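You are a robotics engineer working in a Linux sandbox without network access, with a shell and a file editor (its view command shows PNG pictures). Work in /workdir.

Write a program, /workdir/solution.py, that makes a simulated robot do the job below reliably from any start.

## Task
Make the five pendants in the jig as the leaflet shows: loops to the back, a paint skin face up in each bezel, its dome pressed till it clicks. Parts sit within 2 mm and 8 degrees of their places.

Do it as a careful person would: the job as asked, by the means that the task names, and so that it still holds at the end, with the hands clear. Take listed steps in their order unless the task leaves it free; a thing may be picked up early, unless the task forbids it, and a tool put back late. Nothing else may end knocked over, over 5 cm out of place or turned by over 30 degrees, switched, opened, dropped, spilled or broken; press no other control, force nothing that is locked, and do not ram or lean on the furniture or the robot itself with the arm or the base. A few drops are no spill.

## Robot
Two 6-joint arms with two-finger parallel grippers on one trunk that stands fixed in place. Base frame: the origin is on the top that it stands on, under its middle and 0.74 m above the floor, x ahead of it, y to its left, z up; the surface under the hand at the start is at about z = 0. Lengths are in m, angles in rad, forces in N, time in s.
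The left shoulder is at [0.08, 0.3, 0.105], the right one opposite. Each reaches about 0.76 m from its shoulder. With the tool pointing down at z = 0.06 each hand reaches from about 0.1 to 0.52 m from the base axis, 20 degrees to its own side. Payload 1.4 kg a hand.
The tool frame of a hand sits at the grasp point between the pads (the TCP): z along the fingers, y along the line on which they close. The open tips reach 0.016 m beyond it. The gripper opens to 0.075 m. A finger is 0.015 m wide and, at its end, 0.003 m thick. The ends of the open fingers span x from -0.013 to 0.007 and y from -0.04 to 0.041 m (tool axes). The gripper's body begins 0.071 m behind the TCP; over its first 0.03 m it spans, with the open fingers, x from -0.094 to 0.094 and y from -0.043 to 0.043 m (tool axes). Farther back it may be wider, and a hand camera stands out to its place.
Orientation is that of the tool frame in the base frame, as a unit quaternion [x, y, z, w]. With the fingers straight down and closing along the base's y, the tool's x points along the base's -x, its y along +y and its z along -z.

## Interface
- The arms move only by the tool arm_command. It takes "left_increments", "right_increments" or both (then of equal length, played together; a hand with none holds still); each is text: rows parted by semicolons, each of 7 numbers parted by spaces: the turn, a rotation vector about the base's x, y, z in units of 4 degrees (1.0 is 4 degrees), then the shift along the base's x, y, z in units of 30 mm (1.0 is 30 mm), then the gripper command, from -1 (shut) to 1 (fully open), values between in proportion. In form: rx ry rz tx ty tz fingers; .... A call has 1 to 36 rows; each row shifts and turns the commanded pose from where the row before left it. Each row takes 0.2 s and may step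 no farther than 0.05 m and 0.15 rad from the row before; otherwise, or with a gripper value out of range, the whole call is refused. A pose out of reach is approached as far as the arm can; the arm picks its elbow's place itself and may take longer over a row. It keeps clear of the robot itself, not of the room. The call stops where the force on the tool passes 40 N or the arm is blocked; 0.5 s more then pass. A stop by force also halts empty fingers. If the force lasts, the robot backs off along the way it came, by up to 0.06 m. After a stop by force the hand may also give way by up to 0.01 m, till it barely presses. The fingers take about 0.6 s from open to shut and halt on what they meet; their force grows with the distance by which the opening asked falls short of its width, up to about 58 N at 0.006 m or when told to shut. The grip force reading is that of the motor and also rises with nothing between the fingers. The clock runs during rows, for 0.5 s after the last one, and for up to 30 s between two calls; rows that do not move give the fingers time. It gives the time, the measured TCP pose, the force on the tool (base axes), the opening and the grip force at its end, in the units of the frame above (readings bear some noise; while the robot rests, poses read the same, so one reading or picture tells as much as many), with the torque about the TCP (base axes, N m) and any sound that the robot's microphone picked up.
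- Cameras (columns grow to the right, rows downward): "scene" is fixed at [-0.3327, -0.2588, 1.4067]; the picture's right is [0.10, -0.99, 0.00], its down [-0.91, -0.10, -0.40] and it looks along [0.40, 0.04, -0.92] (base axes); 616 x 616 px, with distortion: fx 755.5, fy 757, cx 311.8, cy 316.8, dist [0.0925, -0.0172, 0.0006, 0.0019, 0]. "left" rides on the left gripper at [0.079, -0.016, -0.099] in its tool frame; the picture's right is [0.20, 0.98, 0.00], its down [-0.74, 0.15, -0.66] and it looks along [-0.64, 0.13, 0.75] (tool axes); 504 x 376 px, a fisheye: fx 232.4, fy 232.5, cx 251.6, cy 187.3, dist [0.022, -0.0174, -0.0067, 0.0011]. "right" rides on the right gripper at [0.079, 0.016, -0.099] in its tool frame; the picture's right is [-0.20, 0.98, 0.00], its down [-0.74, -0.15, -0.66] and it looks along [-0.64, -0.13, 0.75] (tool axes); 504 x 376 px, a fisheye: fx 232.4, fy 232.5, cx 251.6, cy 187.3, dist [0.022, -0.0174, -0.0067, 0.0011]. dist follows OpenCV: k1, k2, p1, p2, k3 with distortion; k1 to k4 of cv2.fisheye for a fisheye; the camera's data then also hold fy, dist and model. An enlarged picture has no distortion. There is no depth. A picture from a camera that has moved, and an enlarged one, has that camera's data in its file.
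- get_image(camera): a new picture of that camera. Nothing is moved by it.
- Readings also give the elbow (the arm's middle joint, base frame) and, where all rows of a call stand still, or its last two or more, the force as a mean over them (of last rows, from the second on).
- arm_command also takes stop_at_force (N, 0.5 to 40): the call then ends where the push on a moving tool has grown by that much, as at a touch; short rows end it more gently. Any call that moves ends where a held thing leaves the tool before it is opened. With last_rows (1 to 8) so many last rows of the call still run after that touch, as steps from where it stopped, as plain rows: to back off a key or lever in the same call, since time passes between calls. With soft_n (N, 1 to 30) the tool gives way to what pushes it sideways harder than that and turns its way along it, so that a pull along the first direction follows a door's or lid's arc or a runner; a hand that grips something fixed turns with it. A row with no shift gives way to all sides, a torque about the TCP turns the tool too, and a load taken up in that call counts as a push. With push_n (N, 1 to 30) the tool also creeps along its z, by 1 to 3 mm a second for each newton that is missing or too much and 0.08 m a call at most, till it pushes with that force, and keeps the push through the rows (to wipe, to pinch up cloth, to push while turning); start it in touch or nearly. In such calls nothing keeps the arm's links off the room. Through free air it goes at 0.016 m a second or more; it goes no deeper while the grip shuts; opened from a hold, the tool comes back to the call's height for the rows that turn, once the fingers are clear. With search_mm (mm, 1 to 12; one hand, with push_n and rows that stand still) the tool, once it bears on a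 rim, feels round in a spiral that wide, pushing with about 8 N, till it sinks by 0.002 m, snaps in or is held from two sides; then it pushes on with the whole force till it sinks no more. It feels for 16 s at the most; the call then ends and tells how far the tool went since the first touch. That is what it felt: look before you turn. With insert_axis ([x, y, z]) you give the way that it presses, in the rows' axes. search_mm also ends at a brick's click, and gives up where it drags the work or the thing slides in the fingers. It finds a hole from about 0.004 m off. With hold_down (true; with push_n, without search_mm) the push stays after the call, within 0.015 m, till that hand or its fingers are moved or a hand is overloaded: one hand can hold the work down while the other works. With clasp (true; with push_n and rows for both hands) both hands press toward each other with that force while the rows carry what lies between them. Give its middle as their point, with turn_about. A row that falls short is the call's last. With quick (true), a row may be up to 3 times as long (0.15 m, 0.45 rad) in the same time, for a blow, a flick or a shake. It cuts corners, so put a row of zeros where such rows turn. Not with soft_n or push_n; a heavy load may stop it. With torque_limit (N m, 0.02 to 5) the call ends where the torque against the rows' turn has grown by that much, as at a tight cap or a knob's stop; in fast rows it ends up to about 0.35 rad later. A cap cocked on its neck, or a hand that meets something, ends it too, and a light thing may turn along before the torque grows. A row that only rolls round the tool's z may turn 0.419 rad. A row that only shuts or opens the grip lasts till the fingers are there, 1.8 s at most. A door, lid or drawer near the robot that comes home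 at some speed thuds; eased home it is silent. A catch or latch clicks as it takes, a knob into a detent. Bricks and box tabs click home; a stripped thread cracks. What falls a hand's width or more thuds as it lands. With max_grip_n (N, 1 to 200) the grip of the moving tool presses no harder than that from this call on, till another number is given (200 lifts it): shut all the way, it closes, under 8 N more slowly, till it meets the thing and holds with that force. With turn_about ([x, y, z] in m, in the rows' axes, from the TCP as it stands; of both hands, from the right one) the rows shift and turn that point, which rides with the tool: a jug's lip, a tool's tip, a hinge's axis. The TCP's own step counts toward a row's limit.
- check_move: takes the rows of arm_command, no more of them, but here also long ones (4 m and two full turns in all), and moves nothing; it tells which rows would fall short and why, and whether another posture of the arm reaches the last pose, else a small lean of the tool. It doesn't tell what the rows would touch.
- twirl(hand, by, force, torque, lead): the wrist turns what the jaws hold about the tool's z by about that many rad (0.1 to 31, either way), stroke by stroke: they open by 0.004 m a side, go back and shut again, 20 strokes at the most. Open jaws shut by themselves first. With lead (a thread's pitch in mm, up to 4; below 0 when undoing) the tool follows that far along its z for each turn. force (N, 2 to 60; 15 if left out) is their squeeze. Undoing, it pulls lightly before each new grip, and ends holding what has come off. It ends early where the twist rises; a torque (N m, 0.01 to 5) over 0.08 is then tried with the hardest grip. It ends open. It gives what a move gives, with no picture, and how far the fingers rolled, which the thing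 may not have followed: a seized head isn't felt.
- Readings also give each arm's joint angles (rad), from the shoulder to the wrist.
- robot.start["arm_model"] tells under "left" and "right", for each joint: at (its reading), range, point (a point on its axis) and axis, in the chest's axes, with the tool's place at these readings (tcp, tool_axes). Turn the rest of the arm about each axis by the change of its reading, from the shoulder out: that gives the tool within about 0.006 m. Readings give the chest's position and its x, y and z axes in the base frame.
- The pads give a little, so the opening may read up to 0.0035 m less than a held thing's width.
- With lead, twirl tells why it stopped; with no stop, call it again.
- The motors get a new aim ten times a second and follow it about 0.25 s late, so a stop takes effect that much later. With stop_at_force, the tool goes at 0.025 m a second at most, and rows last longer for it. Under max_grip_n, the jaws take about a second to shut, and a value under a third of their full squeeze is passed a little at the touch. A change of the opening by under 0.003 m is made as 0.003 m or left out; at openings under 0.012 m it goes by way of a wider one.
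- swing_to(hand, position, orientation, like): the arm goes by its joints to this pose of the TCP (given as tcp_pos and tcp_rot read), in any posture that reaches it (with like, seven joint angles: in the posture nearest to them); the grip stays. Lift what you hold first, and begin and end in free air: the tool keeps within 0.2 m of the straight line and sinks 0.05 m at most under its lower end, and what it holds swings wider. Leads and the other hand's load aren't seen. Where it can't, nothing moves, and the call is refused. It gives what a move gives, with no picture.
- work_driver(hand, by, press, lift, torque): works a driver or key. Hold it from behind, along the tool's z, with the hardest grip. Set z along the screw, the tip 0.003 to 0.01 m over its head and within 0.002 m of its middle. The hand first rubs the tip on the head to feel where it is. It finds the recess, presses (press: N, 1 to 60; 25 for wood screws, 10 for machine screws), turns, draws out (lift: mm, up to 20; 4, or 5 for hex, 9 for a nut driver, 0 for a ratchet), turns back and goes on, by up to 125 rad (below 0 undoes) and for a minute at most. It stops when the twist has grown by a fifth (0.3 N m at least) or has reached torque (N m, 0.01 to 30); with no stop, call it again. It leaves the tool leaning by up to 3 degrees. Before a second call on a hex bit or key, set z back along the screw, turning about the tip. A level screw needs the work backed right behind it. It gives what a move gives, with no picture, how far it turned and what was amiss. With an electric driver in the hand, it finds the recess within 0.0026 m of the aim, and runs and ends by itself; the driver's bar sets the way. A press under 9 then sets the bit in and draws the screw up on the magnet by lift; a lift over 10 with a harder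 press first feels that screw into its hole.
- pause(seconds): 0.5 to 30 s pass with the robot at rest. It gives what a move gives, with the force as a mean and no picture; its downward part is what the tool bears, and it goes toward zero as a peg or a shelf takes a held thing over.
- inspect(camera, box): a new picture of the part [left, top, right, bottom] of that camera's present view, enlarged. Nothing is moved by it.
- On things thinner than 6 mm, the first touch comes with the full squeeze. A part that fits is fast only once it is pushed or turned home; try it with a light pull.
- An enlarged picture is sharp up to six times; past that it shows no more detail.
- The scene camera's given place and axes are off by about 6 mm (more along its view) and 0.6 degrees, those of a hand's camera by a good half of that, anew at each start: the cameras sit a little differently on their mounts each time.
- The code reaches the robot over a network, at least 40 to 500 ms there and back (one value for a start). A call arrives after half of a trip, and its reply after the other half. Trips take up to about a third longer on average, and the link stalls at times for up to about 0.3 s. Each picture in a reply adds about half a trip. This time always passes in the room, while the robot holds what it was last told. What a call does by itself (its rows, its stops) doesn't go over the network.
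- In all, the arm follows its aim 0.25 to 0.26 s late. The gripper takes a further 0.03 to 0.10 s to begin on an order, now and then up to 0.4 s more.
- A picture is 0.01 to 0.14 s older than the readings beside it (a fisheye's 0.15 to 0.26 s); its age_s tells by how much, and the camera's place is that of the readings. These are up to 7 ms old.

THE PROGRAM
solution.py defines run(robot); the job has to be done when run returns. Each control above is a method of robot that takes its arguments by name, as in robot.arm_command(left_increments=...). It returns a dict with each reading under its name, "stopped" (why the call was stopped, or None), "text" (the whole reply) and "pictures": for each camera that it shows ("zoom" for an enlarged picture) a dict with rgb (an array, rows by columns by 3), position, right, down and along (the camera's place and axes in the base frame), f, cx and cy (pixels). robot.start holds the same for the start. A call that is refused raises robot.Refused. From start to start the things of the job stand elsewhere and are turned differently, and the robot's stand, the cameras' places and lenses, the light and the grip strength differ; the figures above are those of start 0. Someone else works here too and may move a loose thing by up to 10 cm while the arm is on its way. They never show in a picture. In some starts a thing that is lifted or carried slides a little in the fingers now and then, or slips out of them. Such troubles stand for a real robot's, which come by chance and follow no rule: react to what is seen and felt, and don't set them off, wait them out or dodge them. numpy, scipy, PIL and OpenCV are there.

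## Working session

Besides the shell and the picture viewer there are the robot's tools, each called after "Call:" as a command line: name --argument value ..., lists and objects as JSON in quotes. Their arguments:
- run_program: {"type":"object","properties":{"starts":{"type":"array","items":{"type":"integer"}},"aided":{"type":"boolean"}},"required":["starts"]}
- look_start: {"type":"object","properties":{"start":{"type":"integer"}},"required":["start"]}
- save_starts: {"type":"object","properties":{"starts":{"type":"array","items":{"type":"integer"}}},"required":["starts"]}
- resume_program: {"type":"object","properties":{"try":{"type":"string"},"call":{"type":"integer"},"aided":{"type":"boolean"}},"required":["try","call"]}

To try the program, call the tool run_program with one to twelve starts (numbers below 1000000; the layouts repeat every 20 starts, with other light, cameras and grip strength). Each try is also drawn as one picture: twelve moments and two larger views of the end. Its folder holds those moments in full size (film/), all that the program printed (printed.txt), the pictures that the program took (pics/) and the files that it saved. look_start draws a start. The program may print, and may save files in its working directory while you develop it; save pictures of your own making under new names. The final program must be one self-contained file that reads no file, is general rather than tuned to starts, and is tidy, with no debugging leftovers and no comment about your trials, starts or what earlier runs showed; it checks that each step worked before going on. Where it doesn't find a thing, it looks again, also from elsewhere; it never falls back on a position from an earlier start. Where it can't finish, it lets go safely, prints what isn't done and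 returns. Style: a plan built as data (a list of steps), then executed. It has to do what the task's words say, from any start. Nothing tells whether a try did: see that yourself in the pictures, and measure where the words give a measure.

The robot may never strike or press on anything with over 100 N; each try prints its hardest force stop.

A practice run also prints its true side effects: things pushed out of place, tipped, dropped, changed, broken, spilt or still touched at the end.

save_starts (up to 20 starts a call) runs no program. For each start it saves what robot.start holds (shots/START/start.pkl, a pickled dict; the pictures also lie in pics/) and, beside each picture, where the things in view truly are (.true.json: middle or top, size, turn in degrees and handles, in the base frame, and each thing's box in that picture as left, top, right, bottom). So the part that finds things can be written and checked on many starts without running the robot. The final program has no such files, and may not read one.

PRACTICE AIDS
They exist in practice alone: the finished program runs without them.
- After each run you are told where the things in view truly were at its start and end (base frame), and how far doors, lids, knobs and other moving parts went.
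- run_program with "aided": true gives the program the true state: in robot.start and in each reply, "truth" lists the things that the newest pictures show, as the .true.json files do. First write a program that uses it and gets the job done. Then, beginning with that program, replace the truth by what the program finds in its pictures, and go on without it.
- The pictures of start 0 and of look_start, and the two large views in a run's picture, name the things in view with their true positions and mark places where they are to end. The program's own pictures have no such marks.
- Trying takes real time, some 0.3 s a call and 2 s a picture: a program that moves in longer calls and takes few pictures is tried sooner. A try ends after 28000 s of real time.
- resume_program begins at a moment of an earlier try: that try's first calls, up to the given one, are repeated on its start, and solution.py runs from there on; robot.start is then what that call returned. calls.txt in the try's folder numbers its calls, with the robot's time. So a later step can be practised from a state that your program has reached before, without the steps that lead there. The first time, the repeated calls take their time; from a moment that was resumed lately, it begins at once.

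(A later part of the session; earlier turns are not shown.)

```bash
cd /workdir && cat src/e_bench.py
```

```text
# ------------------------------------------------------------------ what is where

COLOURS = {"gold": (1, 0.76, 0.24), "copper": (1, 0.52, 0.28), "silver": (1, 1, 1), "clear": (1, 1, 1),
           "orange": (1, 0.55, 0.28), "purple": (0.63, 0.48, 1), "pink": (1, 0.35, 0.65),
           "green": (0.5, 1, 0.48), "blue": (0.38, 0.54, 1)}
BACKING = (1, 0.84, 0.62)       # the colour of a skin's back
COLOURLESS = ("silver", "clear")
LEVELS = (0.0, BOARD_TOP, POST_TOP)     # the jig's top is about as high as the posts
SURE, FAIR, LIKELY, FAINT = 0.82, 0.64, 0.52, 0.42      # shares of a part's edges that agree with a picture


def tilts(*sizes):
    """No tilt, then tilts of these many degrees toward six sides."""
    return [np.eye(4)] + [twist([size * DEG * np.cos(way), size * DEG * np.sin(way), 0, 0, 0, 0])
                          for size in sizes for way in np.arange(6) * np.pi / 3]


def ring(place, radius):
    angles = np.arange(12) * np.pi / 6
    return place[:3, 3] + radius * np.c_[np.cos(angles), np.sin(angles), 0 * angles]


def is_dark_plate(picture, place):
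    inside, outside = (picture.sample(picture.rgb, picture.project(
        apply(place, Contour(BOARD_PLATE, [(growth, 0)], step=8).rings)))[0].mean(1) for growth in (-8, 14))
    return np.percentile(inside, 70) < 0.6 * np.median(outside)


def tints(colours):
    return colours / colours.max(-1, keepdims=True)


def vivid_share(tinted):
    """How many of these tints are those of bare paint or metal."""
    return np.mean(tinted.min(1) < 0.48)


def bears_out_side(picture, part, place):
    """Whether a fallen bezel lies the way up that it is taken to: only right side up does its hollow show."""
    if part.kind != "bezel" or not part.fell:
        return True
    _, pixels, normals, signs = seen_edges(picture, hollow_model(part.shape), place)
    if len(pixels) < 8:
        return False
    strengths = edge_steps(picture, pixels, normals, signs, 0.5 * MM / picture.pixel_size(place[:3, 3]) + 1)[1]
    return (np.mean(strengths[:, 0] > 1.5 * picture.faint) > 0.6) != part.flipped


def turned_to_loop(picture, bezel, place):
    """A bezel's pose, turned if the picture shows its loop elsewhere."""
    model, sigma = loop_model(bezel.shape, bezel.flipped), spread(0.1, 2, 0.2, 0.1)
    (_, start), = match(picture, model, place, 0, np.arange(0, 2 * np.pi, bezel.shape.period or 3 * DEG), 0.5 * MM)
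    here, there = (fit(picture, model, guess, sigma, 1 * MM) for guess in (place, start))
    if there.count > 15 and there.support > max(0.6, here.support + 0.2):
        return place @ pose(yaw=yaw_of(inv(place) @ there.pose))
    return place


@dataclass(eq=False)
class Fixture:
    """The jig or a board."""
    name: str
    model: Model
    plate: Shape
    z: float            # the height of its model's origin
    top: float          # the height of its plate
    detail: float       # the size of its finest features
    fair: float         # a fit with this much support will do
    sure: float         # one with this much needs no second thought
    place: np.ndarray = None

    def distance(self, place):
        """How far a pose lies beyond the plate's edge."""
        beyond = np.abs((inv(self.place) @ place)[:2, 3]) - MM * np.add(self.plate.core, self.plate.radius)
        return np.linalg.norm(np.maximum(beyond, 0))

    def seek(self, picture, pivot):
        """The best fit in the picture of a hand that may be higher than it reads, and tilted about a pivot."""
        camera, best = picture.camera, Fit(None, 0.0, 0)
        for height, tilt in product((0, 12 * MM, -12 * MM), tilts(3, 6)):
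            error = pose(*pivot) @ raised(tilt, height) @ pose(*-pivot)
            picture.camera = error @ camera
            (_, start), = match(picture, self.model, self.place, 0.055, np.arange(-10, 11, 2) * DEG, self.detail)
            found = fit(picture, self.model, self.place, spread(3, 6, 30, 8), 3.6 * self.detail, start)
            if found.support > best.support + 0.02 and found.count > 40:
                best = found._replace(pose=inv(error) @ found.pose)
            if best.support > self.sure:
                break
        picture.camera = camera
        return best


@dataclass(eq=False)
class Part:
    """A bezel, skin or dome.  Its pose is kept against what it is on: a fixture, an arm or its bezel."""
    kind: str
    colour: str
    pendant: Pendant
    on: object = None
    local: np.ndarray = None
    missing: bool = True
    evidence: float = 1.0           # how clear its sighting was; 1 once it has been measured
    flipped: bool = False           # whether it is taken to lie upside down
    fell: bool = False              # whether it may have turned over unseen
    left_at: np.ndarray = None      # where it was when it last left a hand
    done: set = field(default_factory=set)      # the actions that have been carried out on it

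    @property
    def shape(self):
        return self.pendant.shape

    @property
    def name(self):
        return f"{self.colour} {self.shape.name} {self.kind}"

    @property
    def model(self):
        return part_model(self.kind, self.shape, self.flipped)

    @property
    def tint(self):
        return BACKING if self.flipped and self.kind == "skin" else COLOURS[self.colour]

    @property
    def growth(self):
        return WALL if self.kind == "bezel" else 0.0

    @property
    def period(self):
        return 2 * np.pi if self.kind == "bezel" else self.shape.period

    @property
    def place(self):
        return self.on.place @ self.local

    def set(self, place, on=None):
        self.on = on or self.on
        self.local = inv(self.on.place) @ place

    def sides(self):
        """The ways up that it is to be sought, the likelier first; a dome looks alike either way."""
        return [self, replace(self, flipped=not self.flipped)] if self.fell and self.kind != "dome" else [self]

    def width(self, turn):
        return self.shape.width(turn) + 2 * self.growth * MM

    def solid(self, beyond=0.0):
        return apply(self.place, hull(self.shape, self.growth + beyond, 0, HEIGHTS[self.kind]))

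    def turns(self, step, most=np.pi):
        """The turns, this far apart, at which it may look different."""
        count = int(min(most, self.period / 2) / step)
        return step * np.arange(-count, count + 1)

    def spread(self, tilt, yaw, xy, z):
        return spread(tilt, yaw if self.period else 0, xy, z)


class Bench:
    """The arms, the fixtures and the parts, and the ways of looking at them."""

    def __init__(self, robot):
        self.robot = robot
        self.arms = [Arm(robot, side) for side in ("left", "right")]
        self.scene = Picture(robot.start["pictures"]["scene"]).camera
        self.jig = Fixture("jig", JIG_AND_PLATE, JIG_PLATE, JIG_TOP, JIG_TOP, 1.5 * MM, 0.6, 0.78)
        self.boards = [Fixture("board", BOARD, BOARD_PLATE, 0.0, BOARD_TOP, 3 * MM, 0.84, 0.97) for _ in range(2)]
        self.fixtures = [self.jig, *self.boards]
        self.parts = ([Part("bezel", pendant.metal, pendant) for pendant in LEAFLET]
                      + [Part("skin", pendant.paint, pendant) for pendant in LEAFLET]
                      + [Part("dome", "clear", pendant) for pendant in LEAFLET])
        self.misleading = []        # (name, pose) of sightings that a closer look did not bear out

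    def bezel(self, part):
        return self.parts[LEAFLET.index(part.pendant)]

    def known(self, but=None):
        """The parts whose places are known, but for one and what lies in it."""
        unknown = [but] + [part for part in self.parts if part.missing]
        return [part for part in self.parts if part not in unknown and part.on not in unknown]

    def contents(self, part):
        return [other for other in self.parts if other.on is part]

    def held(self):
        return next((part for part in self.parts if part.on in self.arms), None)

    def release(self, part, place):
        """Notes that a part has left the hand at this pose."""
        part.set(place, self.nearest_fixture(place))
        part.left_at = place

    def lose(self, part):
        """Notes that a part is not where it was, so that it is sought again."""
        part.missing, part.fell = True, part.left_at is not None and not self.contents(part)
        part.done.clear()

    def doubt(self, part):
        """Gives up a sighting of a part, so that it is sought elsewhere."""
        self.misleading.append((part.name, part.place))
        self.lose(part)

    def seat(self, part):
        """Where a part is to rest in the jig."""
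        if part.kind == "bezel":
            return self.jig.place @ pose(*np.multiply(part.pendant.nest, MM))
        return self.bezel(part).place @ pose(z=FLOOR + (HEIGHTS["skin"] if part.kind == "dome" else 0))

    def posts(self):
        return [(board, pose(x, y, POST_TOP)) for board in self.boards for x, y in POSTS]

    def bare_posts(self, but=None):
        """The posts near which no part is known to be."""
        return [(board, post) for board, post in self.posts()
                if all(apart(other.place, board.place @ post) > 50 * MM for other in self.known(but))]

    def floor(self, place):
        """The height of the plate or the table under a pose."""
        return max([fixture.top for fixture in self.fixtures if fixture.distance(place) == 0], default=0.0)

    def level(self, place):
        """The height at which a part would lie at this pose."""
        on_post = any(apart(board.place @ post, place) < 10 * MM for board, post in self.posts())
        return POST_TOP if on_post else self.floor(place)

    def nearest_fixture(self, place):
        return min(self.fixtures, key=lambda fixture: fixture.distance(place))

    def clear_of_leaflet(self, place):
        """Whether a pose keeps in front of the leaflet, which stands behind the jig."""
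        return (inv(self.jig.place) @ place)[1, 3] < 0.1

    def obstacles(self, but):
        """Points on the edges of the plates and on the tops of the fences, the posts and the other parts."""
        return np.vstack([apply(self.jig.place, FENCE_POINTS)]
                         + [apply(levelled(fixture.place, fixture.top), hull(fixture.plate, 0, 0, 0))
                            for fixture in self.fixtures]
                         + [apply(board.place @ post, hull(POST, 0, 0, 0)) for board, post in self.posts()]
                         + [part.solid(-inset) for part in self.known(but) for inset in (0, 7)])

    # Searching

    def scene_view(self, place, radius):
        return enlarge(self.robot, "scene", self.scene, ring(levelled(place, 0), radius))

    def notice_fixture(self, picture, fixture, guess, radius):
        """Looks in one picture for a fixture within this distance of a guess."""
        guess = levelled(guess, fixture.z)
        cell, most = (2 * MM, 40) if fixture is self.jig else (4 * MM, 88)
        whole = len(fixture.model.edges(np.array([0, 0, 1.0]))[0])
        for _, start in match(picture, fixture.model, guess, radius, np.arange(-most, most + 1, 4) * DEG, cell, 4):
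            if any(other is not fixture and other.place is not None and apart(other.place, start) < 0.13
                   for other in self.fixtures):
                continue
            found = fit(picture, fixture.model, start, spread(2, 4, 10, 5), 8 * MM)
            if (found.support > 0.6 and found.support * found.count > 0.5 * whole
                    and (fixture is self.jig or is_dark_plate(picture, found.pose))):
                fixture.place = levelled(found.pose, fixture.z)
                return

    def sightings(self, picture, around, radius, levels):
        """What one picture shows near a pose: the part that fits best at each spot, its pose and its merit."""
        candidates, sought = [], [side for part in self.parts for side in part.sides()]
        for model, level in product(dict.fromkeys(part.model for part in sought), levels):
            alike = [part for part in sought if part.model is model]
            guess = pose(*around[:2, 3], level, -np.pi / 2)
            for score, start in match(picture, model, guess, radius, alike[0].turns(6 * DEG), 1.0 * MM, 6):
                part = next((part for part in alike if score > 0.2 and self.stands_out(picture, part, start)), None)
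                if part:
                    found = fit(picture, model, start, part.spread(3, 5, 3, 4), 2 * MM)
                    candidates.append((score * found.support, found, part))
        best = []
        for merit, found, part in sorted(candidates, key=lambda candidate: -candidate[0]):
            if (found.support > LIKELY and bears_out_side(picture, part, found.pose)
                    and all(apart(found.pose, place) > 25 * MM for _, place, _ in best)):
                best.append((part, found.pose, merit))
        return best

    def notice_parts(self, picture, around, radius, levels, on_posts=False):
        """Looks in one picture for the parts that are missing; a clearer or nearer sighting overrules another."""
        eye = picture.camera[:3, 3]
        for seen, place, merit in self.sightings(picture, around, radius, levels):
            ray = place[:3, 3] - eye
            place = pose(*(eye + ray * (self.level(place) - eye[2]) / ray[2]), yaw_of(place))
            evidence = merit * min(1, 0.5 / np.linalg.norm(ray))
            rivals = [other for other in self.known() if apart(other.place, place) < 20 * MM]
            if ((self.level(place) == POST_TOP or not on_posts) and all(other.evidence < evidence for other in rivals)
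                    and self.notice(seen, place, evidence)):
                for other in rivals:
                    other.missing = True

    def notice_stray(self, picture, part, around, radius):
        """Looks in one picture for a part that may have fallen aslant onto other things."""
        self.mask_others(picture, part)
        guess = levelled(around, self.floor(around) + 4 * MM)
        side, found = self.measure_sides(picture, part, guess, (3, 10, 5, 5), radius, turn=np.pi)
        if found.support > FAIR:
            self.notice(side, found.pose, found.support)

    def find_standing(self, picture, part, around):
        """The pose at which one picture shows a part standing on its edge, or None."""
        self.mask_others(picture, part)
        model, best = standing_model(part.kind, part.shape), Fit(None, SURE, 0)
        for x, y in product(np.arange(-68, 69, 34) * MM, repeat=2):
            guess = pose(x, y) @ around
            (_, start), = match(picture, model, levelled(guess, self.floor(guess)), 18 * MM,
                                np.arange(0, 360, 9) * DEG, 1.0 * MM)
            found = fit(picture, model, start, spread(5, 6, 3, 2), 3 * MM)
            if found.support > best.support and found.count > 80 and self.clear_of_leaflet(found.pose):
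                best = found
        return best.pose

    def notice(self, seen, place, evidence):
        """Takes a sighting for a missing part of that look, unless it is of a known part or has misled twice."""
        misled = sum(apart(at, place) < 15 * MM for name, at in self.misleading if name == seen.name)
        known = any(apart(other.place, place) < 30 * MM for other in self.known() if other.name == seen.name)
        part = min((part for part in self.parts if part.missing and part.name == seen.name),
                   key=lambda part: part.pendant is not seen.pendant, default=None)
        if part is None or misled > 1 or known or all(arm.radius(place) > arm.LONGEST for arm in self.arms):
            return False
        part.set(place, self.nearest_fixture(place))
        part.missing, part.flipped, part.evidence = False, seen.flipped, evidence
        return True

    def face(self, part, place):
        """Points spread over what shows of a part's top."""
        height = HEIGHTS["skin"] if part.kind == "skin" else 5 * MM
        return apply(place, np.vstack([hull(part.shape, -inset, height, height) for inset in (3, 6, 9)]))

    def has_colour(self, picture, part, place):
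        """Whether a part's top shows its colour; a sheen may grey half of a skin."""
        def agree(colours):
            own, *others = np.linalg.norm(tints(np.median(colours, 0)) - [part.tint, *COLOURS.values()], axis=1)
            return own < min(0.35, min(others) + 0.1)

        colours = picture.colours(self.face(part, place))
        if colours is None:
            return False
        deepest = colours[np.argsort(tints(colours).min(1))[:int(0.4 * len(colours))]]
        return agree(colours) or part.kind == "skin" and agree(deepest)

    def may_be(self, picture, part, place):
        """Whether the colours at a pose allow for a part; what lies under a dome shows, but pale."""
        if part.kind != "dome":
            return self.has_colour(picture, part, place)
        colours = picture.colours(self.face(part, place))
        return colours is not None and vivid_share(tints(colours)) < 0.25

    def stands_out(self, picture, part, place):
        """Whether a part would look like this; on a dark board, brightness tells silver from glass."""
        around = picture.colours(apply(place, hull(part.shape, 9, 0, 0)))
        if around is None or not self.has_colour(picture, part, place):
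            return False
        contrast = np.median(picture.colours(self.face(part, place)).mean(1)) / np.median(around.mean(1))
        if np.median(around) > 0.45 or part.colour not in COLOURLESS:
            return True
        return 1.1 < contrast < 3 if part.colour == "clear" else contrast > 1.6

    # Measuring

    def mask(self, picture, parts):
        for part in parts:
            picture.hide(part.solid(0.3), margin=2)

    def mask_others(self, picture, part):
        """Hides what would pass for a stray part: other parts, but of those it may lie on only the edges."""
        others = self.known(part)
        self.mask(picture, [other for other in others if other.kind == "dome" or self.jig.distance(other.place) > 0])
        bezels = [(other.model, other.place) for other in others if other.kind == "bezel"]
        for model, place in [(JIG, self.jig.place), *bezels]:
            radius = int(0.9 * MM / picture.pixel_size(place[:3, 3])) + 1
            for pixel in seen_edges(picture, model, place)[1]:
                cv2.circle(picture.hidden, pixel.round().astype(int).tolist(), radius, 1, -1)

    def settle_on(self, arm, fixture, picture, found):
        """Takes over a fit of a fixture: for the arm's corrections, the fixture and the picture."""
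        change = arm.learn(found.pose, fixture.place)
        fixture.place = levelled(change @ found.pose, fixture.z)
        picture.camera = change @ picture.camera

    def register(self, arm, fixture):
        """Measures the hand against a fixture that may be some way off; tells whether it was seen."""
        picture = arm.view(apply(fixture.place, hull(fixture.plate, 30, 0, 0)))
        self.mask(picture, [part for part in self.known() if part.on is arm])
        found = fixture.seek(picture, arm.hand[:3, 3])
        if found.support < fixture.fair:
            return False
        if abs(arm.slant[2] - yaw_of(inv(fixture.place) @ found.pose)) > arm.MOST_SLANT:     # it has been turned
            fixture.place = levelled(found.pose, fixture.z)
        self.settle_on(arm, fixture, picture, found)
        return True

    def view_nest(self, arm, part):
        """A picture of a part's nest; the hand is measured against the fences in it."""
        picture = arm.view(ring(self.seat(self.bezel(part)), 52 * MM))
        bare = picture.hidden.copy()
        self.mask(picture, self.known())
        found = fit(picture, JIG, self.jig.place, spread(1, 2, 5, 3), 3 * MM)
        if found.support < 0.75:
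            (_, start), = match(picture, JIG, self.jig.place, 10 * MM, np.arange(-2, 3) * DEG, 1.0 * MM)
            found = max(found, fit(picture, JIG, self.jig.place, spread(1, 2, 5, 3), 3 * MM, start),
                        key=lambda tried: tried.support)
        if found.support < 0.55 or found.count < 25:
            raise Trouble(f"the {arm.side} hand cannot make out the nest")
        self.settle_on(arm, self.jig, picture, found)
        picture.hidden = bare
        return picture

    def measure(self, picture, part, guess, sigma, radius, levels=(), turn=20 * DEG):
        """The best fit of a part within this distance and turn of a guess.

        sigma says how far off it is expected to be.  Where the picture does not bear that out,
        the part is also tried aslant and at these other levels.  In a wide search its colour has to agree.
        """
        model = part.model
        by_colour = radius > 10 * MM and not part.done and not self.contents(part)

        def upright():
            yield fit(picture, model, guess, part.spread(*sigma), min(radius, 2 * MM))
            for _, start in match(picture, model, guess, radius, part.turns(3 * DEG, turn), 0.6 * MM):
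                yield fit(picture, model, start, part.spread(*sigma), 1.5 * MM)
            if part.on in self.arms:
                yield fit(picture, model, raised(guess, -2.5 * MM), part.spread(*sigma), 2 * MM)

        def aslant():
            turns = part.turns(6 * DEG, turn + 12 * DEG)
            for tilt, base in product(tilts(11, 23), [guess] + [levelled(guess, z) for z in levels]):
                for _, start in match(picture, model, base @ tilt, radius + 3 * MM, turns, 0.9 * MM,
                                      1 + int(radius / (30 * MM))):
                    yield fit(picture, model, start, part.spread(8, 8, 5, 5), 3 * MM)

        def best_of(fits):
            best = Fit(guess, 0.0, 0)
            for found in fits:
                if (found.support > best.support + 0.03 and found.support * found.count > 40
                        and bears_out_side(picture, part, found.pose)
                        and (not by_colour or self.may_be(picture, part, found.pose))):
                    best = found
                if best.support > SURE:
                    break
            return best

        best = best_of(upright())
        if best.support < FAIR:
            other = best_of(aslant())
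            best = other if other.support > max(best.support + 0.12, FAIR) else best
        if best.support > LIKELY and part.kind == "bezel":
            best = best._replace(pose=turned_to_loop(picture, part, best.pose))
        return best

    def measure_sides(self, picture, part, *bounds, **options):
        """Measures a part each way up that it may lie; gives the way that fits best, and that fit."""
        fits = []
        for side in part.sides():
            if not fits or fits[0][1].support <= SURE:
                fits.append((side, self.measure(picture, side, *bounds, **options)))
        return max(fits, key=lambda tried: tried[1].support)

    def locate(self, picture, part, *bounds, **options):
        """Measures a part near its last pose; tells whether it is there."""
        side, found = self.measure_sides(picture, part, part.place, *bounds, **options)
        if found.support > LIKELY:
            part.set(found.pose)
            part.flipped, part.evidence = side.flipped, 1.0
        return found.support > LIKELY

    def band(self, picture, bezel, rings, side=0):
        """The tints on rings in a bezel, all round or on its near (1) or far (-1) side; None if hidden."""
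        toward = side * apply(inv(bezel.place), picture.camera[:3, 3])[:2] if side else None
        points = Contour(bezel.shape, rings, toward=toward, cone=0.5).rings.reshape(-1, 3)
        colours = picture.colours(apply(bezel.place, points))
        if colours is None:
            raise Trouble(f"the {bezel.name} is hidden")
        return tints(colours)

    def is_glazed(self, picture, dome):
        """Whether a bezel's opening looks pale under its dome: all of it, unless the dome may lie upside down."""
        rings = [(-inset, RIM / MM) for inset in ((7, 11) if dome.fell else (1, 2, 4, 7, 11))]
        return vivid_share(self.band(picture, self.bezel(dome), rings)) < 0.06

    def lies_flat(self, picture, skin):
        """Whether a skin's paint covers its bezel's floor up to the far wall, and none of the rim."""
        bezel = self.bezel(skin)
        paint = np.median(self.band(picture, bezel, [(-inset, RIM / MM) for inset in (5, 8, 11)]), 0)
        metal = np.array(COLOURS[bezel.colour])
        floor, rim = (np.mean((band - (paint + metal) / 2) @ (paint - metal) > 0)
                      for band in (self.band(picture, bezel, [(-1.6, (FLOOR + HEIGHTS["skin"]) / MM)], -1),
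                                   self.band(picture, bezel, [(1.6, RIM / MM)])))
        return np.linalg.norm(paint - COLOURS[skin.colour]) < 0.4 and floor > 0.8 and rim < 0.08
```

```bash
cd /workdir && sed -n 1,400p src/f_work.py
```

```text
# ------------------------------------------------------------------ getting about

HOVER = 25 * MM
ROOM = 10 * MM      # between the hand and the robot itself, as a rule
NEAR = 75 * MM      # a fixture that lies so near the hand's work is measured afresh
LEANS = (0, -6, 8, -12, 16, -18, 24)


def leaning(degrees):
    """A lean of the hand about the line on which it closes; above zero its body goes away from the camera."""
    return twist([-degrees * DEG, 0, 0, 0, 0, 0])


def within(hand, goal, across, height):
    """Whether the hand is at a goal; the limits also hold for the rim of a part between its fingers."""
    miss = untwist(inv(goal) @ hand)
    shift = (hand - goal)[:3, 3]
    return (np.linalg.norm(shift[:2]) < across and abs(miss[2]) * 20 * MM < across
            and abs(shift[2]) < height and np.linalg.norm(miss[:2]) * 20 * MM < height)


class Scout(Bench):
    """Moves the arms, one at a time, and finds things."""

    def __init__(self, robot):
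        super().__init__(robot)
        self.away = set(self.arms)      # the arms that are not parked
        self.reach = {}
        self.failed_searches = Counter()

    def park(self, arm):
        if arm in self.away:
            arm.open_to(FULL_OPENING)
            arm.travel(arm.station(0, 0.22, 0.12))
            self.away.remove(arm)

    def make_room(self, arm):
        for other in self.arms:
            if other is not arm:
                self.park(other)

    def use(self, arm):
        """Gets an arm ready for work: the other one is parked, and its camera knows the fingertips."""
        self.make_room(arm)
        self.away.add(arm)
        for bearing, radius, z in ((0, 0.22, 0.12), (0, 0.3, 0.09), (40, 0.3, 0.09), (20, 0.2, 0.07),
                                   (55, 0.2, 0.07), (-20, 0.28, 0.12), (60, 0.3, 0.14)):
            if not arm.knows_tips:
                arm.open_to(FULL_OPENING)
                arm.travel(arm.station(arm.inward * bearing * DEG, radius, z))
                arm.find_tips()
        if not arm.knows_tips:
            raise Trouble(f"the {arm.side} camera cannot make out its fingertips")

    def reaches(self, arm, hand, room=ROOM):
        """Whether an arm can work at a pose, with this much room to spare."""
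        key = arm, room, (hand.round(4) + 0).tobytes()
        if key not in self.reach:
            self.reach[key] = arm.spans(hand) and self.has_room(arm, hand, room)
        return self.reach[key]

    def has_room(self, arm, hand, room):
        """Near its foot, the mast or the other arm, the robot is asked whether the hand is clear of it."""
        across = arm.inward * hand[1, 3] > 0.05
        if min(arm.radius(hand), np.linalg.norm(hand[:2, 3])) > 0.2 and not across:
            return True
        self.make_room(arm)
        tighter = pose(*(room * unit(arm.foot - hand[:2, 3]) * (-1 if across else 1)), -3 * MM) @ hand
        return arm.clear([raised(hand, HOVER + arm.RISE)]
                         + [tighter @ pose(yaw=side * room / 0.12) for side in (1, -1)])

    def stance(self, place, turns):
        """An arm that can work at a pose with one of these turns, and the hand's pose against it."""
        self.reach.clear()
        arms = sorted(self.arms, key=lambda arm: arm not in self.away)
        for lean, arm, turn in product(LEANS[:4], arms, turns):
            hand = pose(yaw=turn * DEG) @ leaning(lean)
            if self.reaches(arm, place @ hand):
                self.use(arm)
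                return arm, hand
        raise Trouble("no arm reaches the spot")

    def get_bearings(self, arm, fixture):
        """Measures the hand against a fixture; if it is not to be seen, both are reckoned afresh for the next try."""
        if not self.register(arm, fixture):
            arm.unlearn()
            self.find_again(fixture)
            raise Trouble(f"the {arm.side} hand cannot make out the {fixture.name}")

    def find_again(self, fixture):
        """Looks with the scene camera for a fixture that may have been moved."""
        if not self.held():
            self.make_room(None)
        self.notice_fixture(self.scene_view(fixture.place, 0.28), fixture, fixture.place, 0.12)

    def steer(self, arm, goal, look, across, height, easing=0.15):
        """Lowers the hand onto goal() and looks, again and again, till it is truly there or keeps being held up."""
        held_up = 0
        for attempt in range(9):
            arm.lower(goal())
            held_up += (arm.hand - goal())[2, 3] > 1.5 * MM
            look()
            slack = 1 + easing * max(attempt - 2, 0)
            if within(arm.hand, goal(), slack * across, slack * height):
                return
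            if held_up > 3:
                break
        arm.failed.append(goal())
        arm.lag = np.zeros(6)
        raise Trouble(f"the {arm.side} hand does not settle where it should")

    def lookouts(self):
        """Moves the hands from one high view to the next; gives each arm as it arrives."""
        for bearing, radius in ((0, 0.22), (50, 0.22), (-50, 0.24), (25, 0.3), (-80, 0.26), (60, 0.33)):
            for arm in self.arms[::-1]:
                goal = arm.station(arm.inward * bearing * DEG, radius, 0.12)
                work_there = any(fixture.place is not None and apart(fixture.place, goal) < 0.3
                                 for fixture in self.fixtures)
                if bearing >= 0 or work_there:
                    self.make_room(arm)
                    self.away.add(arm)
                    arm.travel(goal)
                    yield arm

    def survey(self):
        """Finds the jig, the boards and the parts; the hands look where the scene camera cannot."""
        def unseen():
            return [fixture for fixture in self.fixtures if fixture.place is None]

        def notice(picture, x, y):
            for fixture in unseen():
                self.notice_fixture(picture, fixture, pose(x, y, 0, -np.pi / 2), 0.2)

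        self.make_room(None)
        lookouts = self.lookouts()
        while unseen():
            for y in (-0.42, -0.14, 0.14, 0.42):
                if unseen():
                    notice(self.scene_view(pose(0.23, y), 0.33), 0.23, y)
            if unseen():
                arm = next(lookouts, None)
                if arm is None:
                    raise Trouble(f"the {unseen()[0].name} is nowhere to be seen")
                notice(arm.view(ring(levelled(arm.hand, 0), 0.3)), *arm.hand[:2, 3])
        for board in self.boards:
            self.notice_parts(self.scene_view(board.place, 0.17), board.place, 0.13, [POST_TOP], on_posts=True)
        for spot in 2 * self.half_boards():
            if len(self.known()) < len(self.parts):
                self.look_over(spot)

    def half_boards(self):
        """The middles of the boards' halves, those with the most bare posts first."""
        bare = Counter((board, np.sign(post[0, 3])) for board, post in self.bare_posts())
        halves = sorted(product(self.boards, (-1, 1)), key=lambda half: -bare[half])
        return [board.place @ pose(70 * MM * side) for board, side in halves]

    def view_from_above(self, spot):
        """A picture of what lies round a spot, taken by the hand that is nearer to it."""
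        arm = min(self.arms, key=lambda arm: arm.radius(spot) + 0.05 * (arm not in self.away))
        self.use(arm)
        arm.open_to(FULL_OPENING)
        bearing, radius = np.clip(arm.bearing(spot), -1.4, 1.4), np.clip(arm.radius(spot) + 0.03, 0.2, 0.35)
        arm.travel(arm.station(bearing, radius, 0.1))
        fixture = self.nearest_fixture(spot)
        if fixture.distance(spot) < NEAR and not self.register(arm, fixture):
            self.notice_fixture(arm.view(ring(levelled(spot, 0), 0.3)), fixture, fixture.place, 0.12)
            self.register(arm, fixture)
        return arm.view(ring(levelled(spot, 0), 0.13))

    def look_over(self, spot, stray=None):
        """Looks round a spot for the missing parts, and harder for one that has strayed."""
        picture = self.view_from_above(spot)
        self.notice_parts(picture, spot, 0.1, [POST_TOP, BOARD_TOP / 2], on_posts=stray is None)
        if stray and stray.missing:
            self.notice_stray(picture, stray, spot, 0.085)

    def topple(self, spot, stray):
        """Pushes a fallen part that stands on its edge near a spot over to its freer side, and looks there."""
        place = self.find_standing(self.view_from_above(spot), stray, spot)
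        if place is None:
            return
        obstacles, height = self.obstacles(stray)[:, :2], self.floor(place) + 0.75 * stray.width(0)
        start, end = sorted((pose(*apply(place, [side * 25 * MM, 0, 0])[:2], height, -np.pi / 2) for side in (-1, 1)),
                            key=lambda at: np.linalg.norm(obstacles - at[:2, 3], axis=1).min())
        arm, hand = self.stance(start, (0, 30, -30, 60, -60))
        arm.grip()
        arm.lower(raised(start @ hand, 12 * MM))
        arm.lower(start @ hand)
        arm.glide(end @ hand)
        arm.rise(HOVER)
        self.look_over(end, stray)

    def look_from_scene(self, spot):
        self.find_again(self.nearest_fixture(spot))
        self.notice_parts(self.scene_view(spot, 0.16), spot, 0.11, [BOARD_TOP])

    def search(self, part):
        """Looks for a missing part, where it is likely and then all over; it yields at each sighting."""
        likely = self.half_boards()
        if part.left_at is not None:
            likely = [pose(y=y * MM) @ part.left_at for y in (0, 50, -50)]
        elif part.on is not None:
            likely.sort(key=lambda spot: apart(spot, part.place))
        ys = [fixture.place[1, 3] for fixture in self.fixtures]
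        all_over = [pose(x, y) for x in (0.13, 0.3) for y in np.arange(min(ys) - 0.15, max(ys) + 0.24, 0.16)]
        all_over.sort(key=lambda spot: apart(spot, likely[0]) if likely else 0)
        by_hand, on_edge = (partial(look, stray=part) for look in (self.look_over, self.topple))
        if self.failed_searches[part] < 2:
            for look, spots in ((by_hand, likely), (on_edge, likely * part.fell), (self.look_from_scene, all_over),
                                (by_hand, all_over), (on_edge, all_over * part.fell)):
                for spot in spots:
                    look(spot)
                    if not part.missing:
                        yield
        self.failed_searches[part] += 1
        self.misleading.clear()
        raise Trouble(f"the {part.name} is nowhere to be seen")


# ------------------------------------------------------------------ handling the parts

# For each kind, in metres.  tips, highest: how far above its underside the fingertips take it, as a rule
# and at the most.  higher: how much more if it is upside down.  barrier: how far above its seat the fence
# or rim round it ends.  drop: how far above its seat it is let go at the least.  across: how well it has
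# to be centred for that.
Handling = namedtuple("Handling", "tips highest higher barrier drop across")
HANDLING = {"bezel": Handling(4.5 * MM, 7.0 * MM, 1.5 * MM, FENCE_HEIGHT, 1.7 * MM, 0.7 * MM),
            "skin": Handling(0.6 * MM, 1.7 * MM, 0.0, RIM - FLOOR, 1.5 * MM, 0.9 * MM),
            "dome": Handling(4.0 * MM, 5.5 * MM, 3.0 * MM, RIM - FLOOR - HEIGHTS["skin"], 4.5 * MM, 0.9 * MM)}

# turn and lean: of the hand against the part.  spare: between an open finger and the part.
# hand: its pose in the part's frame.  cost: how awkward the grip is.
Grip = namedtuple("Grip", "turn lean spare hand cost")
STEEP = 30      # the lean at which a part is taken to be turned over
SPARES = (7 * MM, 3.5 * MM)
SAG = 1.5 * MM      # how far the hand sinks while its fingers shut
NEAT, AWKWARD, BLOCKED = 1.7, 4.2, 8.0      # costs; only a neat grip will do for seating a part

# How a part is carried.  spin is its turn against where it is to rest: on a post of a board or,
# where post is None, in its seat.  A part that is upside down goes to one of the jig's LEDGES instead.
Carry = namedtuple("Carry", "arm grip spin fixture post")
LEDGES = [pose(x * MM, 67 * MM, 6 * MM) for x in (-82, 82)]       # just above its back edge, beside the nests


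def tip_corners(hand, opening):
    return apply(hand, [(x * opening / 2, y * TIP_HALF_WIDTH, 0) for x in (-1, 1) for y in (-1, 1)])


class Worker(Scout):
    """Carries out the steps."""

    def __init__(self, robot):
        super().__init__(robot)
        self.carry = None

    # Choosing how to carry

    def grip_on(self, part, place, obstacles, turn, lean, spare):
        """A grip on a part, raised as far as it may be to keep the fingers off what stands round it."""
        handling, width = HANDLING[part.kind], part.width(turn)
        hand = pose(z=handling.tips + handling.higher * part.flipped, yaw=turn) @ leaning(lean)
        x, y, z = apply(inv(place @ hand), obstacles).T
        above = np.maximum(z, 0)
        in_the_way = ((np.abs(x) > width / 2 - 2 * MM) & (np.abs(x) < width / 2 + spare + 5 * MM + 0.2 * above)
                      & (y > -7.5 * MM) & (y < 7.5 * MM + 0.87 * above))
        lift = max([0, *(z[in_the_way] + SAG + 0.5 * MM)]
                   + [self.floor(pose(*corner)) - corner[2] - 1.0 * MM
                      for corner in tip_corners(place @ hand, width + 2 * spare)])
        excess = max(handling.tips + lift - handling.highest, 0)
        skew = 0 if part.shape is ROUND else round(abs(wrap(turn, np.pi / 2)), 3)
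        cost = (abs(lean) * (lean != STEEP) / (8 if part.kind == "skin" else 10) + 2 * (spare < SPARES[0])
                + (2 + skew / 2 if skew else 0) + lift / (5 * MM) + (BLOCKED + 2 * excess / MM if excess else 0))
        return Grip(turn, lean, spare, raised(hand, lift - excess), cost)

    def grips(self, part, place, leans=LEANS):
        turns = np.arange(0, 360, 15) * DEG
        if part.kind == "bezel":        # the fingers keep off the loop
            turns = turns[np.abs(np.cos(turns)) > 0.7]
        obstacles = self.obstacles(part)
        obstacles = obstacles[np.linalg.norm(obstacles - place[:3, 3], axis=1) < 60 * MM]
        return [self.grip_on(part, place, obstacles, *style) for style in product(turns, leans, SPARES)]

    def way(self, part, start, end, grips, most=NEAT, room=ROOM):
        """The best arm, grip of at most this cost and spin that take a part between two poses, or None."""
        arms = [arm for arm in self.arms if max(arm.radius(start), arm.radius(end)) < arm.LONGEST]
        ends = {spin: end @ pose(yaw=spin) for spin in np.arange(0, 2 * np.pi - DEG, part.period or 15 * DEG)}
        options = []
        for arm, grip in product(arms, [grip for grip in grips if grip.cost <= most]):
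            cost = (grip.cost + arm.strain(start @ grip.hand) + 0.3 * (arm not in self.away)
                    + 0.3 * abs(np.sin(grip.turn)) * (part.kind == "bezel"))
            options += [(cost + arm.strain(ends[spin] @ grip.hand), arm, grip, spin) for spin in ends]
        for _, arm, grip, spin in sorted(options, key=lambda option: option[0]):
            if all(self.reaches(arm, place @ grip.hand, room) for place in (start, ends[spin])):
                return arm, grip, spin
        return None

    def onward(self, part, start):
        """How to carry a part from a pose to its seat or, if it is upside down, to a ledge; or None."""
        if not part.flipped:
            way = self.way(part, start, self.seat(part), self.grips(part, start))
            return way and Carry(*way, self.jig, None)
        # The gripper's body hangs low on the side that it leans to; it has to miss the parts and the leaflet.
        # The part has to hang down by its longer way, and a loop has to swing up between the fingers.
        grips = [grip for grip in self.grips(part, start, [STEEP]) if grip.cost <= NEAT
                 and self.level(start) == POST_TOP and (part.kind != "bezel" or np.cos(grip.turn) > 0.85)
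                 and part.width(grip.turn) < part.width(grip.turn + np.pi / 2) + 1 * MM
                 and self.clear_of_leaflet(start @ grip.hand @ pose(0, 0.094, 0.1))]
        options = [(arm, grip, ledge, [start @ grip.hand, self.jig.place @ ledge @ leaning(-STEEP)])
                   for arm, grip, ledge in product(self.arms, grips, LEDGES)]
        for arm, grip, ledge, hands in sorted(options, key=lambda option: sum(map(option[0].strain, option[3]))):
            if all(self.reaches(arm, hand) for hand in hands):
                return Carry(arm, grip, 0.0, self.jig, ledge)
        return None

    def choose(self, part):
        """How to carry a part: straight onward if that can be done, else to an empty post, or None."""
        self.reach.clear()
        if carry := self.onward(part, part.place):
            return carry
        grips = self.grips(part, part.place)
        empty = sorted(self.bare_posts(), key=lambda spot: apart(spot[0].place @ spot[1], self.seat(part)))
        demands = ((0, ROOM), (NEAT, ROOM), (AWKWARD, ROOM), (BLOCKED, ROOM / 3), (np.inf, ROOM / 3))
        for demand, turn, (board, post) in product(demands, (0, 75, -75) if part.period else (0,), empty):
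            post = post @ pose(yaw=turn * DEG - np.pi / 2 - yaw_of(board.place))
            way = self.way(part, part.place, board.place @ post, grips, *demand)
            if way and self.onward(part, board.place @ post):
                return Carry(*way, board, post)
        return None

    # Picking

    def sight(self, arm, part, sigma, radius, levels=()):
        """Measures a part that lies under the hand; where it does not show, that pose is not tried again."""
        if part.on is self.bezel(part):
            self.look_at_nest(arm, part)
            return True
        picture = arm.view(part.solid(radius / MM + 3))
        if part.kind == "dome" and part.on is self.jig:
            self.mask_others(picture, part)
        seen = self.locate(picture, part, sigma, radius, levels)
        if not seen:
            arm.failed.append(arm.hand)
        elif part.place[2, 3] < 0:      # nothing lies below the table, so the hand is higher than it reads
            arm.lift -= part.place[2, 3]
            part.set(raised(part.place, -part.place[2, 3]))
        return seen

    def approach(self, part, attempt):
        """Brings the open hand over a part and measures it afresh; tells whether it is there."""
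        arm, grip = self.carry[:2]
        self.use(arm)
        arm.open_to(part.width(grip.turn) + 2 * SPARES[0])
        goal = part.place @ grip.hand
        arm.lower(raised(goal, max(HOVER, arm.SAFE_HEIGHT - goal[2, 3])))
        fixture = self.nearest_fixture(part.place)
        if fixture.distance(part.place) == 0 and attempt % 2 == 0:
            self.get_bearings(arm, fixture)
        elif fixture.distance(part.place) < NEAR:
            self.register(arm, fixture)
        if not self.sight(arm, part, (1, 10, 10, 1.5), 24 * MM, LEVELS):
            self.doubt(part)
        return not part.missing

    def suits(self, part, most):
        """Fits the chosen grip to the part as it was last measured; tells whether it still serves."""
        arm, chosen = self.carry[:2]
        grip = self.grip_on(part, part.place, self.obstacles(part), *chosen[:3])
        self.carry = self.carry._replace(grip=grip)
        goal = part.place @ grip.hand
        return (grip.cost <= most and abs(yaw_of(inv(arm.hand) @ goal)) < 20 * DEG
                and self.reaches(arm, goal, ROOM / 5))

    def pick(self, part, attempt):
        def look():
            if not self.sight(arm, part, (0.4, 3, 3, 1.5), 5 * MM):
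                raise Trouble(f"the {part.name} is not where it was")

        arm, grip = self.carry[:2]
        arm.open_to(part.width(grip.turn) + 2 * grip.spare)
        above = max(other.solid()[:, 2].max() for other in [part, *self.contents(part)]) + 4 * MM
        above -= (part.place @ grip.hand)[2, 3]
        self.steer(arm, lambda: raised(part.place @ grip.hand, above), look, grip.spare / 2, 3 * MM)
        self.steer(arm, lambda: part.place @ grip.hand, look, 1.2 * MM, 0.9 * MM, 0.15 * (1 + attempt))
        arm.grip()
        if arm.opening > part.width(grip.turn) + 2 * MM:
            self.let_go(arm)
            self.doubt(part)
            raise Trouble(f"the fingers meet something wider than the {part.name}")
        part.set(part.place, arm)
        part.local[0, 3] = 0
        part.done.clear()
        arm.rise(HOVER + 5 * MM)
        self.check_grip(arm, part)
        turn = 20 * DEG if grip.cost <= NEAT else 50 * DEG
        if not self.locate(arm.view(part.solid(8)), part, (1.5, 3, 0.8, 1.5), 4 * MM, turn=turn):
            raise Trouble(f"the {part.name} cannot be made out in the hand")

    def fetch(self, part, attempt):
```

```bash
cd /workdir && sed -n 401,700p src/f_work.py; cat src/g_plan.py
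```

```text
        """Finds a part and picks it up in a grip that suits where it goes next."""
        search, costs = self.search(part), [NEAT, AWKWARD, BLOCKED, np.inf]
        while costs:
            if part.missing:
                next(search)
            self.carry, flipped = self.choose(part), part.flipped
            if self.carry is None:
                if self.level(part.place) == POST_TOP:
                    break
                self.doubt(part)
            elif self.approach(part, attempt) and self.suits(part, costs.pop(0)) and part.flipped == flipped:
                part.fell = part.fell and part.kind == "dome"       # only its click tells how a dome lies
                return self.pick(part, attempt)
        raise Trouble(f"no grip suits the {part.name}")

    def check_grip(self, arm, part):
        if not arm.holds():
            raise Trouble(f"the {part.name} has slipped out of the hand")

    def follow(self, picture, part):
        """Measures a held part again if it has slid in the fingers; a dome is too faint for that."""
        if part.kind == "dome":
            return
        unmoved = fit(picture, part.model, part.place, spread(0.1, 0.1, 0.1, 0.05), 0.4 * MM).support > FAIR
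        if not unmoved and not self.locate(picture, part, (2, 3, 1, 2), 6 * MM):
            raise Trouble(f"the {part.name} cannot be made out in the hand")

    # Placing

    def look_at_nest(self, arm, part):
        """Measures the hand against the nest and against the bezel in it; gives the picture."""
        picture = self.view_nest(arm, part)
        bezel, bare = self.bezel(part), picture.hidden.copy()
        if part is not bezel:
            self.mask(picture, [other for other in self.known(bezel) if other.kind != "dome"])
            found = fit(picture, bezel.model, levelled(bezel.place, JIG_TOP), spread(0.2, 1, 0.5, 0.1), 2 * MM)
            if found.support < FAINT:
                raise Trouble(f"the {bezel.name} cannot be made out in its nest")
            bezel.set(found.pose)
            picture.hidden = bare
        return picture

    def put(self, part):
        """Carries the held part to its seat or post and lets go of it there."""
        arm, _, spin, fixture, post = self.carry
        handling = HANDLING[part.kind]
        barrier, least = (handling.barrier, handling.drop) if post is None else (0, 1.7 * MM)

        def rest():
            return (self.seat(part) if post is None else fixture.place @ post) @ pose(yaw=spin)

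        def goal(height=None):
            if height is None:
                height = max(least, barrier + 1.3 * MM - tip_corners(inv(part.local), arm.opening)[:, 2].min())
            return raised(rest(), height) @ inv(part.local)

        def look(widely=False):
            self.check_grip(arm, part)
            if widely or post is not None:
                self.follow(arm.view(part.solid(8)), part)
                self.get_bearings(arm, fixture)
            else:
                self.follow(self.look_at_nest(arm, part), part)
            if tilt_of(goal()) > 35 * DEG or arm.margin(goal()) < 0.03:
                raise Trouble(f"the {part.name} sits too far askew in the hand")

        arm.lower(goal(barrier + 20 * MM))
        look(widely=True)
        self.steer(arm, lambda: goal(barrier + 6 * MM), look, 1.5 * MM, 2.5 * MM)
        self.steer(arm, goal, look, handling.across if post is None else 1.5 * MM, 1.4 * MM)
        self.release(part, rest())
        self.let_go(arm)

    def let_go(self, arm):
        arm.grip(arm.opening + 12 * MM)
        arm.rise(HOVER)

    def set_aside(self, part, lean=0, height=None):
        """Lays the held part down on a free spot of the table, or lets go of it at this height over one."""
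        arm = part.on
        spots = [arm.station(bearing * DEG, radius, 0) for bearing in range(-85, 86, 5)
                 for radius in (0.2, 0.23, 0.26, 0.29, 0.32, 0.35)]
        free = [spot for spot in spots
                if spot[0, 3] < self.jig.place[0, 3] + 0.03 and np.linalg.norm(spot[:2, 3]) > 0.2
                and all(apart(other.place, spot) > 70 * MM for other in self.known(part))]
        free.sort(key=lambda spot: 0.01 * apart(spot, self.jig.place)
                  - min(self.nearest_fixture(spot).distance(spot), 55 * MM))
        height = height or 1 * MM - min(apply(part.local, hull(part.shape, part.growth, 0, 0))[:, 2].min(), 0)
        goals = (raised(spot, height) @ leaning(lean) for spot in free)
        goal = next((goal for goal in goals if self.reaches(arm, goal)), None)
        if goal is None:
            raise Trouble(f"there is no room to lay down the {part.name}")
        arm.travel(raised(goal, arm.CARRY_HEIGHT))
        arm.lower(raised(goal, 9 * MM))
        arm.lower(goal)
        self.release(part, levelled(part.place, 0))
        self.let_go(arm)

    def turn_over(self, part):
        """Drags the lightly held part over the jig's back edge, where it pivots in the fingers, and lays it down."""
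        arm, grip, _, jig, ledge = self.carry
        hang = part.width(grip.turn + np.pi / 2) / 2

        def behind(distance, above=0):
            return jig.place @ ledge @ pose(0, distance * MM, above * MM + max(hang - 20 * MM, 0)) @ leaning(-STEEP)

        def look():
            self.check_grip(arm, part)
            self.get_bearings(arm, jig)

        arm.lower(behind(30, 20))
        look()
        self.steer(arm, lambda: behind(30), look, 3 * MM, 1.5 * MM)
        arm.play([arm.aim] * 2, max_grip_n=2.5)
        for waypoint in ((16, 0), (11, 0), (6, 0), (2, 1), (-2, 1), (-6, 2), (-10, 3), (-12, 3)):
            arm.glide(behind(*waypoint))
        arm.rise(2 * HOVER)
        self.check_grip(arm, part)
        self.set_aside(part, -STEEP, hang + 2 * MM)
        self.lose(part)
        part.flipped = False

    # Checking and mending

    def visit(self, part):
        """Brings an open hand over a part's nest; gives its arm."""
        place = levelled(self.seat(self.bezel(part))) @ pose(z=RIM)
        arm, hand = self.stance(place, (0, 30, -30))
        arm.open_to(55 * MM)
        arm.lower(raised(place @ hand, HOVER))
        self.get_bearings(arm, self.jig)
        return arm

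    def is_seated(self, arm, part, slack=1.0):
        """Looks whether a part lies in its seat, and notes where it is."""
        picture = self.look_at_nest(arm, part)
        bezel, seat = self.bezel(part), self.seat(part)
        if (part.kind == "skin" and self.lies_flat(picture, part)
                or part.kind == "dome" and self.is_glazed(picture, part)):
            part.set(seat, bezel)
            part.missing = False
            return True
        part.set(levelled(part.place, seat[2, 3]), self.jig)
        if part.kind == "dome":
            self.mask_others(picture, part)
        sigma = (0.5, 3, 2, 0.3) if part is bezel else (3, 3, 2, 2)
        part.missing = not self.locate(picture, part, sigma, 20 * MM, [JIG_TOP + RIM])
        miss = inv(seat) @ part.place
        if (part is not bezel or part.missing or part.flipped or np.linalg.norm(miss[:2, 3]) > slack * 1.2 * MM
                or abs(yaw_of(miss)) > slack * 4 * DEG or tilt_of(miss) > 4 * DEG or miss[2, 3] > 1.8 * MM):
            return False
        part.set(levelled(part.place, JIG_TOP))
        return True

    def tuck(self, part, turns):
        """Closes the fingers on a part just above its bezel's rim, so that an edge resting there slips in."""
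        def rim():
            return levelled(self.bezel(part).place, JIG_TOP + RIM + SAG + 2.5 * MM)

        arm, hand = self.stance(rim(), turns)
        width = part.width(yaw_of(hand))
        arm.open_to(width + 22 * MM)
        arm.lower(raised(rim() @ hand, HOVER))
        self.register(arm, self.jig)
        for height, across, up in ((14 * MM, 3 * MM, 3 * MM), (0, 0.7 * MM, 0.6 * MM)):
            self.steer(arm, lambda: raised(rim() @ hand, height), lambda: self.look_at_nest(arm, part), across, up)
        arm.grip(width + 0.5 * MM)
        self.let_go(arm)
        return arm

    def settles(self, arm, part, slack):
        """Whether a part that was let go at its nest is seated, if need be after tucking it in."""
        if self.is_seated(arm, part, slack):
            return True
        for turns in ((0,), (90, -90)):
            astray = part.kind != "dome" if part.missing else apart(part.place, self.seat(part)) > 8 * MM
            if part.kind == "bezel" or part.flipped or astray:
                break
            if self.is_seated(self.tuck(part, turns), part, slack):
                return True
        return False

    def back_off(self):
        """Takes the hands straight up out of the work, and notes a part that has slipped out."""
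        for arm in self.away:
            arm.play([raised(arm.aim, max(arm.CARRY_HEIGHT - arm.hand[2, 3], 0))] * 3)
        if self.held() and not self.held().on.holds():
            part = self.held()
            self.release(part, part.place)
            self.lose(part)

    def clear_away(self):
        """Puts down what is still held and parks the hands."""
        try:
            if self.held():
                self.set_aside(self.held())
            self.make_room(None)
        except Trouble as trouble:
            print(f"The hands are not parked: {trouble}.")

    # The steps

    def seat_part(self, part, attempt):
        """Brings a part into its seat, by way of a post if need be."""
        slack = min(1 + 0.15 * attempt, 1.6)
        lies_near = part.on not in (None, *self.arms) and apart(part.place, self.seat(part)) < 30 * MM
        if lies_near and not part.flipped and self.settles(self.visit(part), part, slack):
            return
        for _ in range(5):
            if part is not self.held():
                self.fetch(part, attempt)
            if part.flipped and self.carry.fixture is self.jig:
                self.turn_over(part)
                continue
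            self.put(part)
            if self.carry.post is None and self.settles(self.carry.arm, part, slack):
                return
            if self.carry.post is None:
                break
        raise Trouble(f"the {part.name} did not come to rest in its seat")

    def press(self, dome, attempt):
        """Presses a dome with the shut fingertips till it clicks."""
        def top():
            return levelled(self.seat(dome)) @ pose(z=HEIGHTS["dome"] + 7 * MM)

        if attempt > 1:
            self.tuck(dome, (0,) if attempt % 2 else (90, -90))
        arm, hand = self.stance(top(), (0, 30, -30))
        arm.grip()
        arm.lower(raised(top() @ hand, 12 * MM))
        if attempt:
            self.register(arm, self.jig)
        self.look_at_nest(arm, dome)
        self.steer(arm, lambda: top() @ hand, lambda: self.look_at_nest(arm, dome), 1.2 * MM, 2.5 * MM)
        heard = arm.push_down(36 if attempt else 28)
        arm.rise(HOVER)
        if not re.search("snap|click", heard):
            dome.done.clear()
            dome.flipped = dome.fell
            raise Trouble(f"the {dome.name} did not click")

    def check(self, bezel, attempt):
        """Looks whether a finished pendant still sits well in its nest."""
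        if not self.is_seated(self.visit(bezel), bezel, min(1.2 + 0.15 * attempt, 1.7)):
            bezel.done.clear()
            raise Trouble(f"the {bezel.name} has shifted in its nest")


# ------------------------------------------------------------------ the plan

Step = namedtuple("Step", "stage action part")
ACTIONS = {"seat": Worker.seat_part, "press": Worker.press, "check": Worker.check}
STAGES = (("bezel", ["seat"]), ("skin", ["seat"]), ("dome", ["seat", "press"]), ("bezel", ["check"]))
PASSES, ROUNDS, TRIES = 2, 3, 3


def make_plan(worker):
    """The leaflet's steps.  Within a stage the parts nearest to the jig go first, which frees their posts."""
    def distance(part):
        return np.inf if part.missing else apart(part.place, worker.jig.place)

    return [Step(stage, action, part)
            for stage, (kind, actions) in enumerate(STAGES)
            for part in sorted((part for part in worker.parts if part.kind == kind), key=distance)
            for action in actions]


def undone(plan):
    return [step for step in plan if step.action not in step.part.done]


def next_step(plan, failures, held):
    """Of the earliest stage, the step for the part in the hand or else the one whose turn it is."""
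    first = {}
    for step in undone(plan):
        first.setdefault(step.part.pendant, step)
    ready = [step for step in first.values() if failures[step] < ROUNDS * TRIES]
    return min(ready, key=lambda step: (step.stage, step.part is not held, failures[step] // TRIES), default=None)


def execute(worker, plan):
    """Works through the plan.  After a round of failed tries, a step starts afresh from its bezel."""
    failures = Counter()
    while step := next_step(plan, failures, worker.held()):
        try:
            if worker.held() and (worker.held() is not step.part or failures[step] % TRIES == 0):
                worker.set_aside(worker.held())
            ACTIONS[step.action](worker, step.part, failures[step])
            step.part.done.add(step.action)
        except (Trouble, worker.robot.Refused) as trouble:
            print(f"To {step.action} the {step.part.name}: {trouble}.")
            worker.back_off()
            failures[step] += 1
            if failures[step] % TRIES == 0:
                worker.bezel(step.part).done.clear()


def run(robot):
    worker = Worker(robot)
    try:
        worker.survey()
    except Trouble as trouble:
        print(f"No pendant is made: {trouble}.")
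        return
    plan = make_plan(worker)
    for _ in range(PASSES):
        execute(worker, plan)
    worker.clear_away()
    for step in undone(plan):
        print(f"Not done: {step.action} the {step.part.name}.")
```

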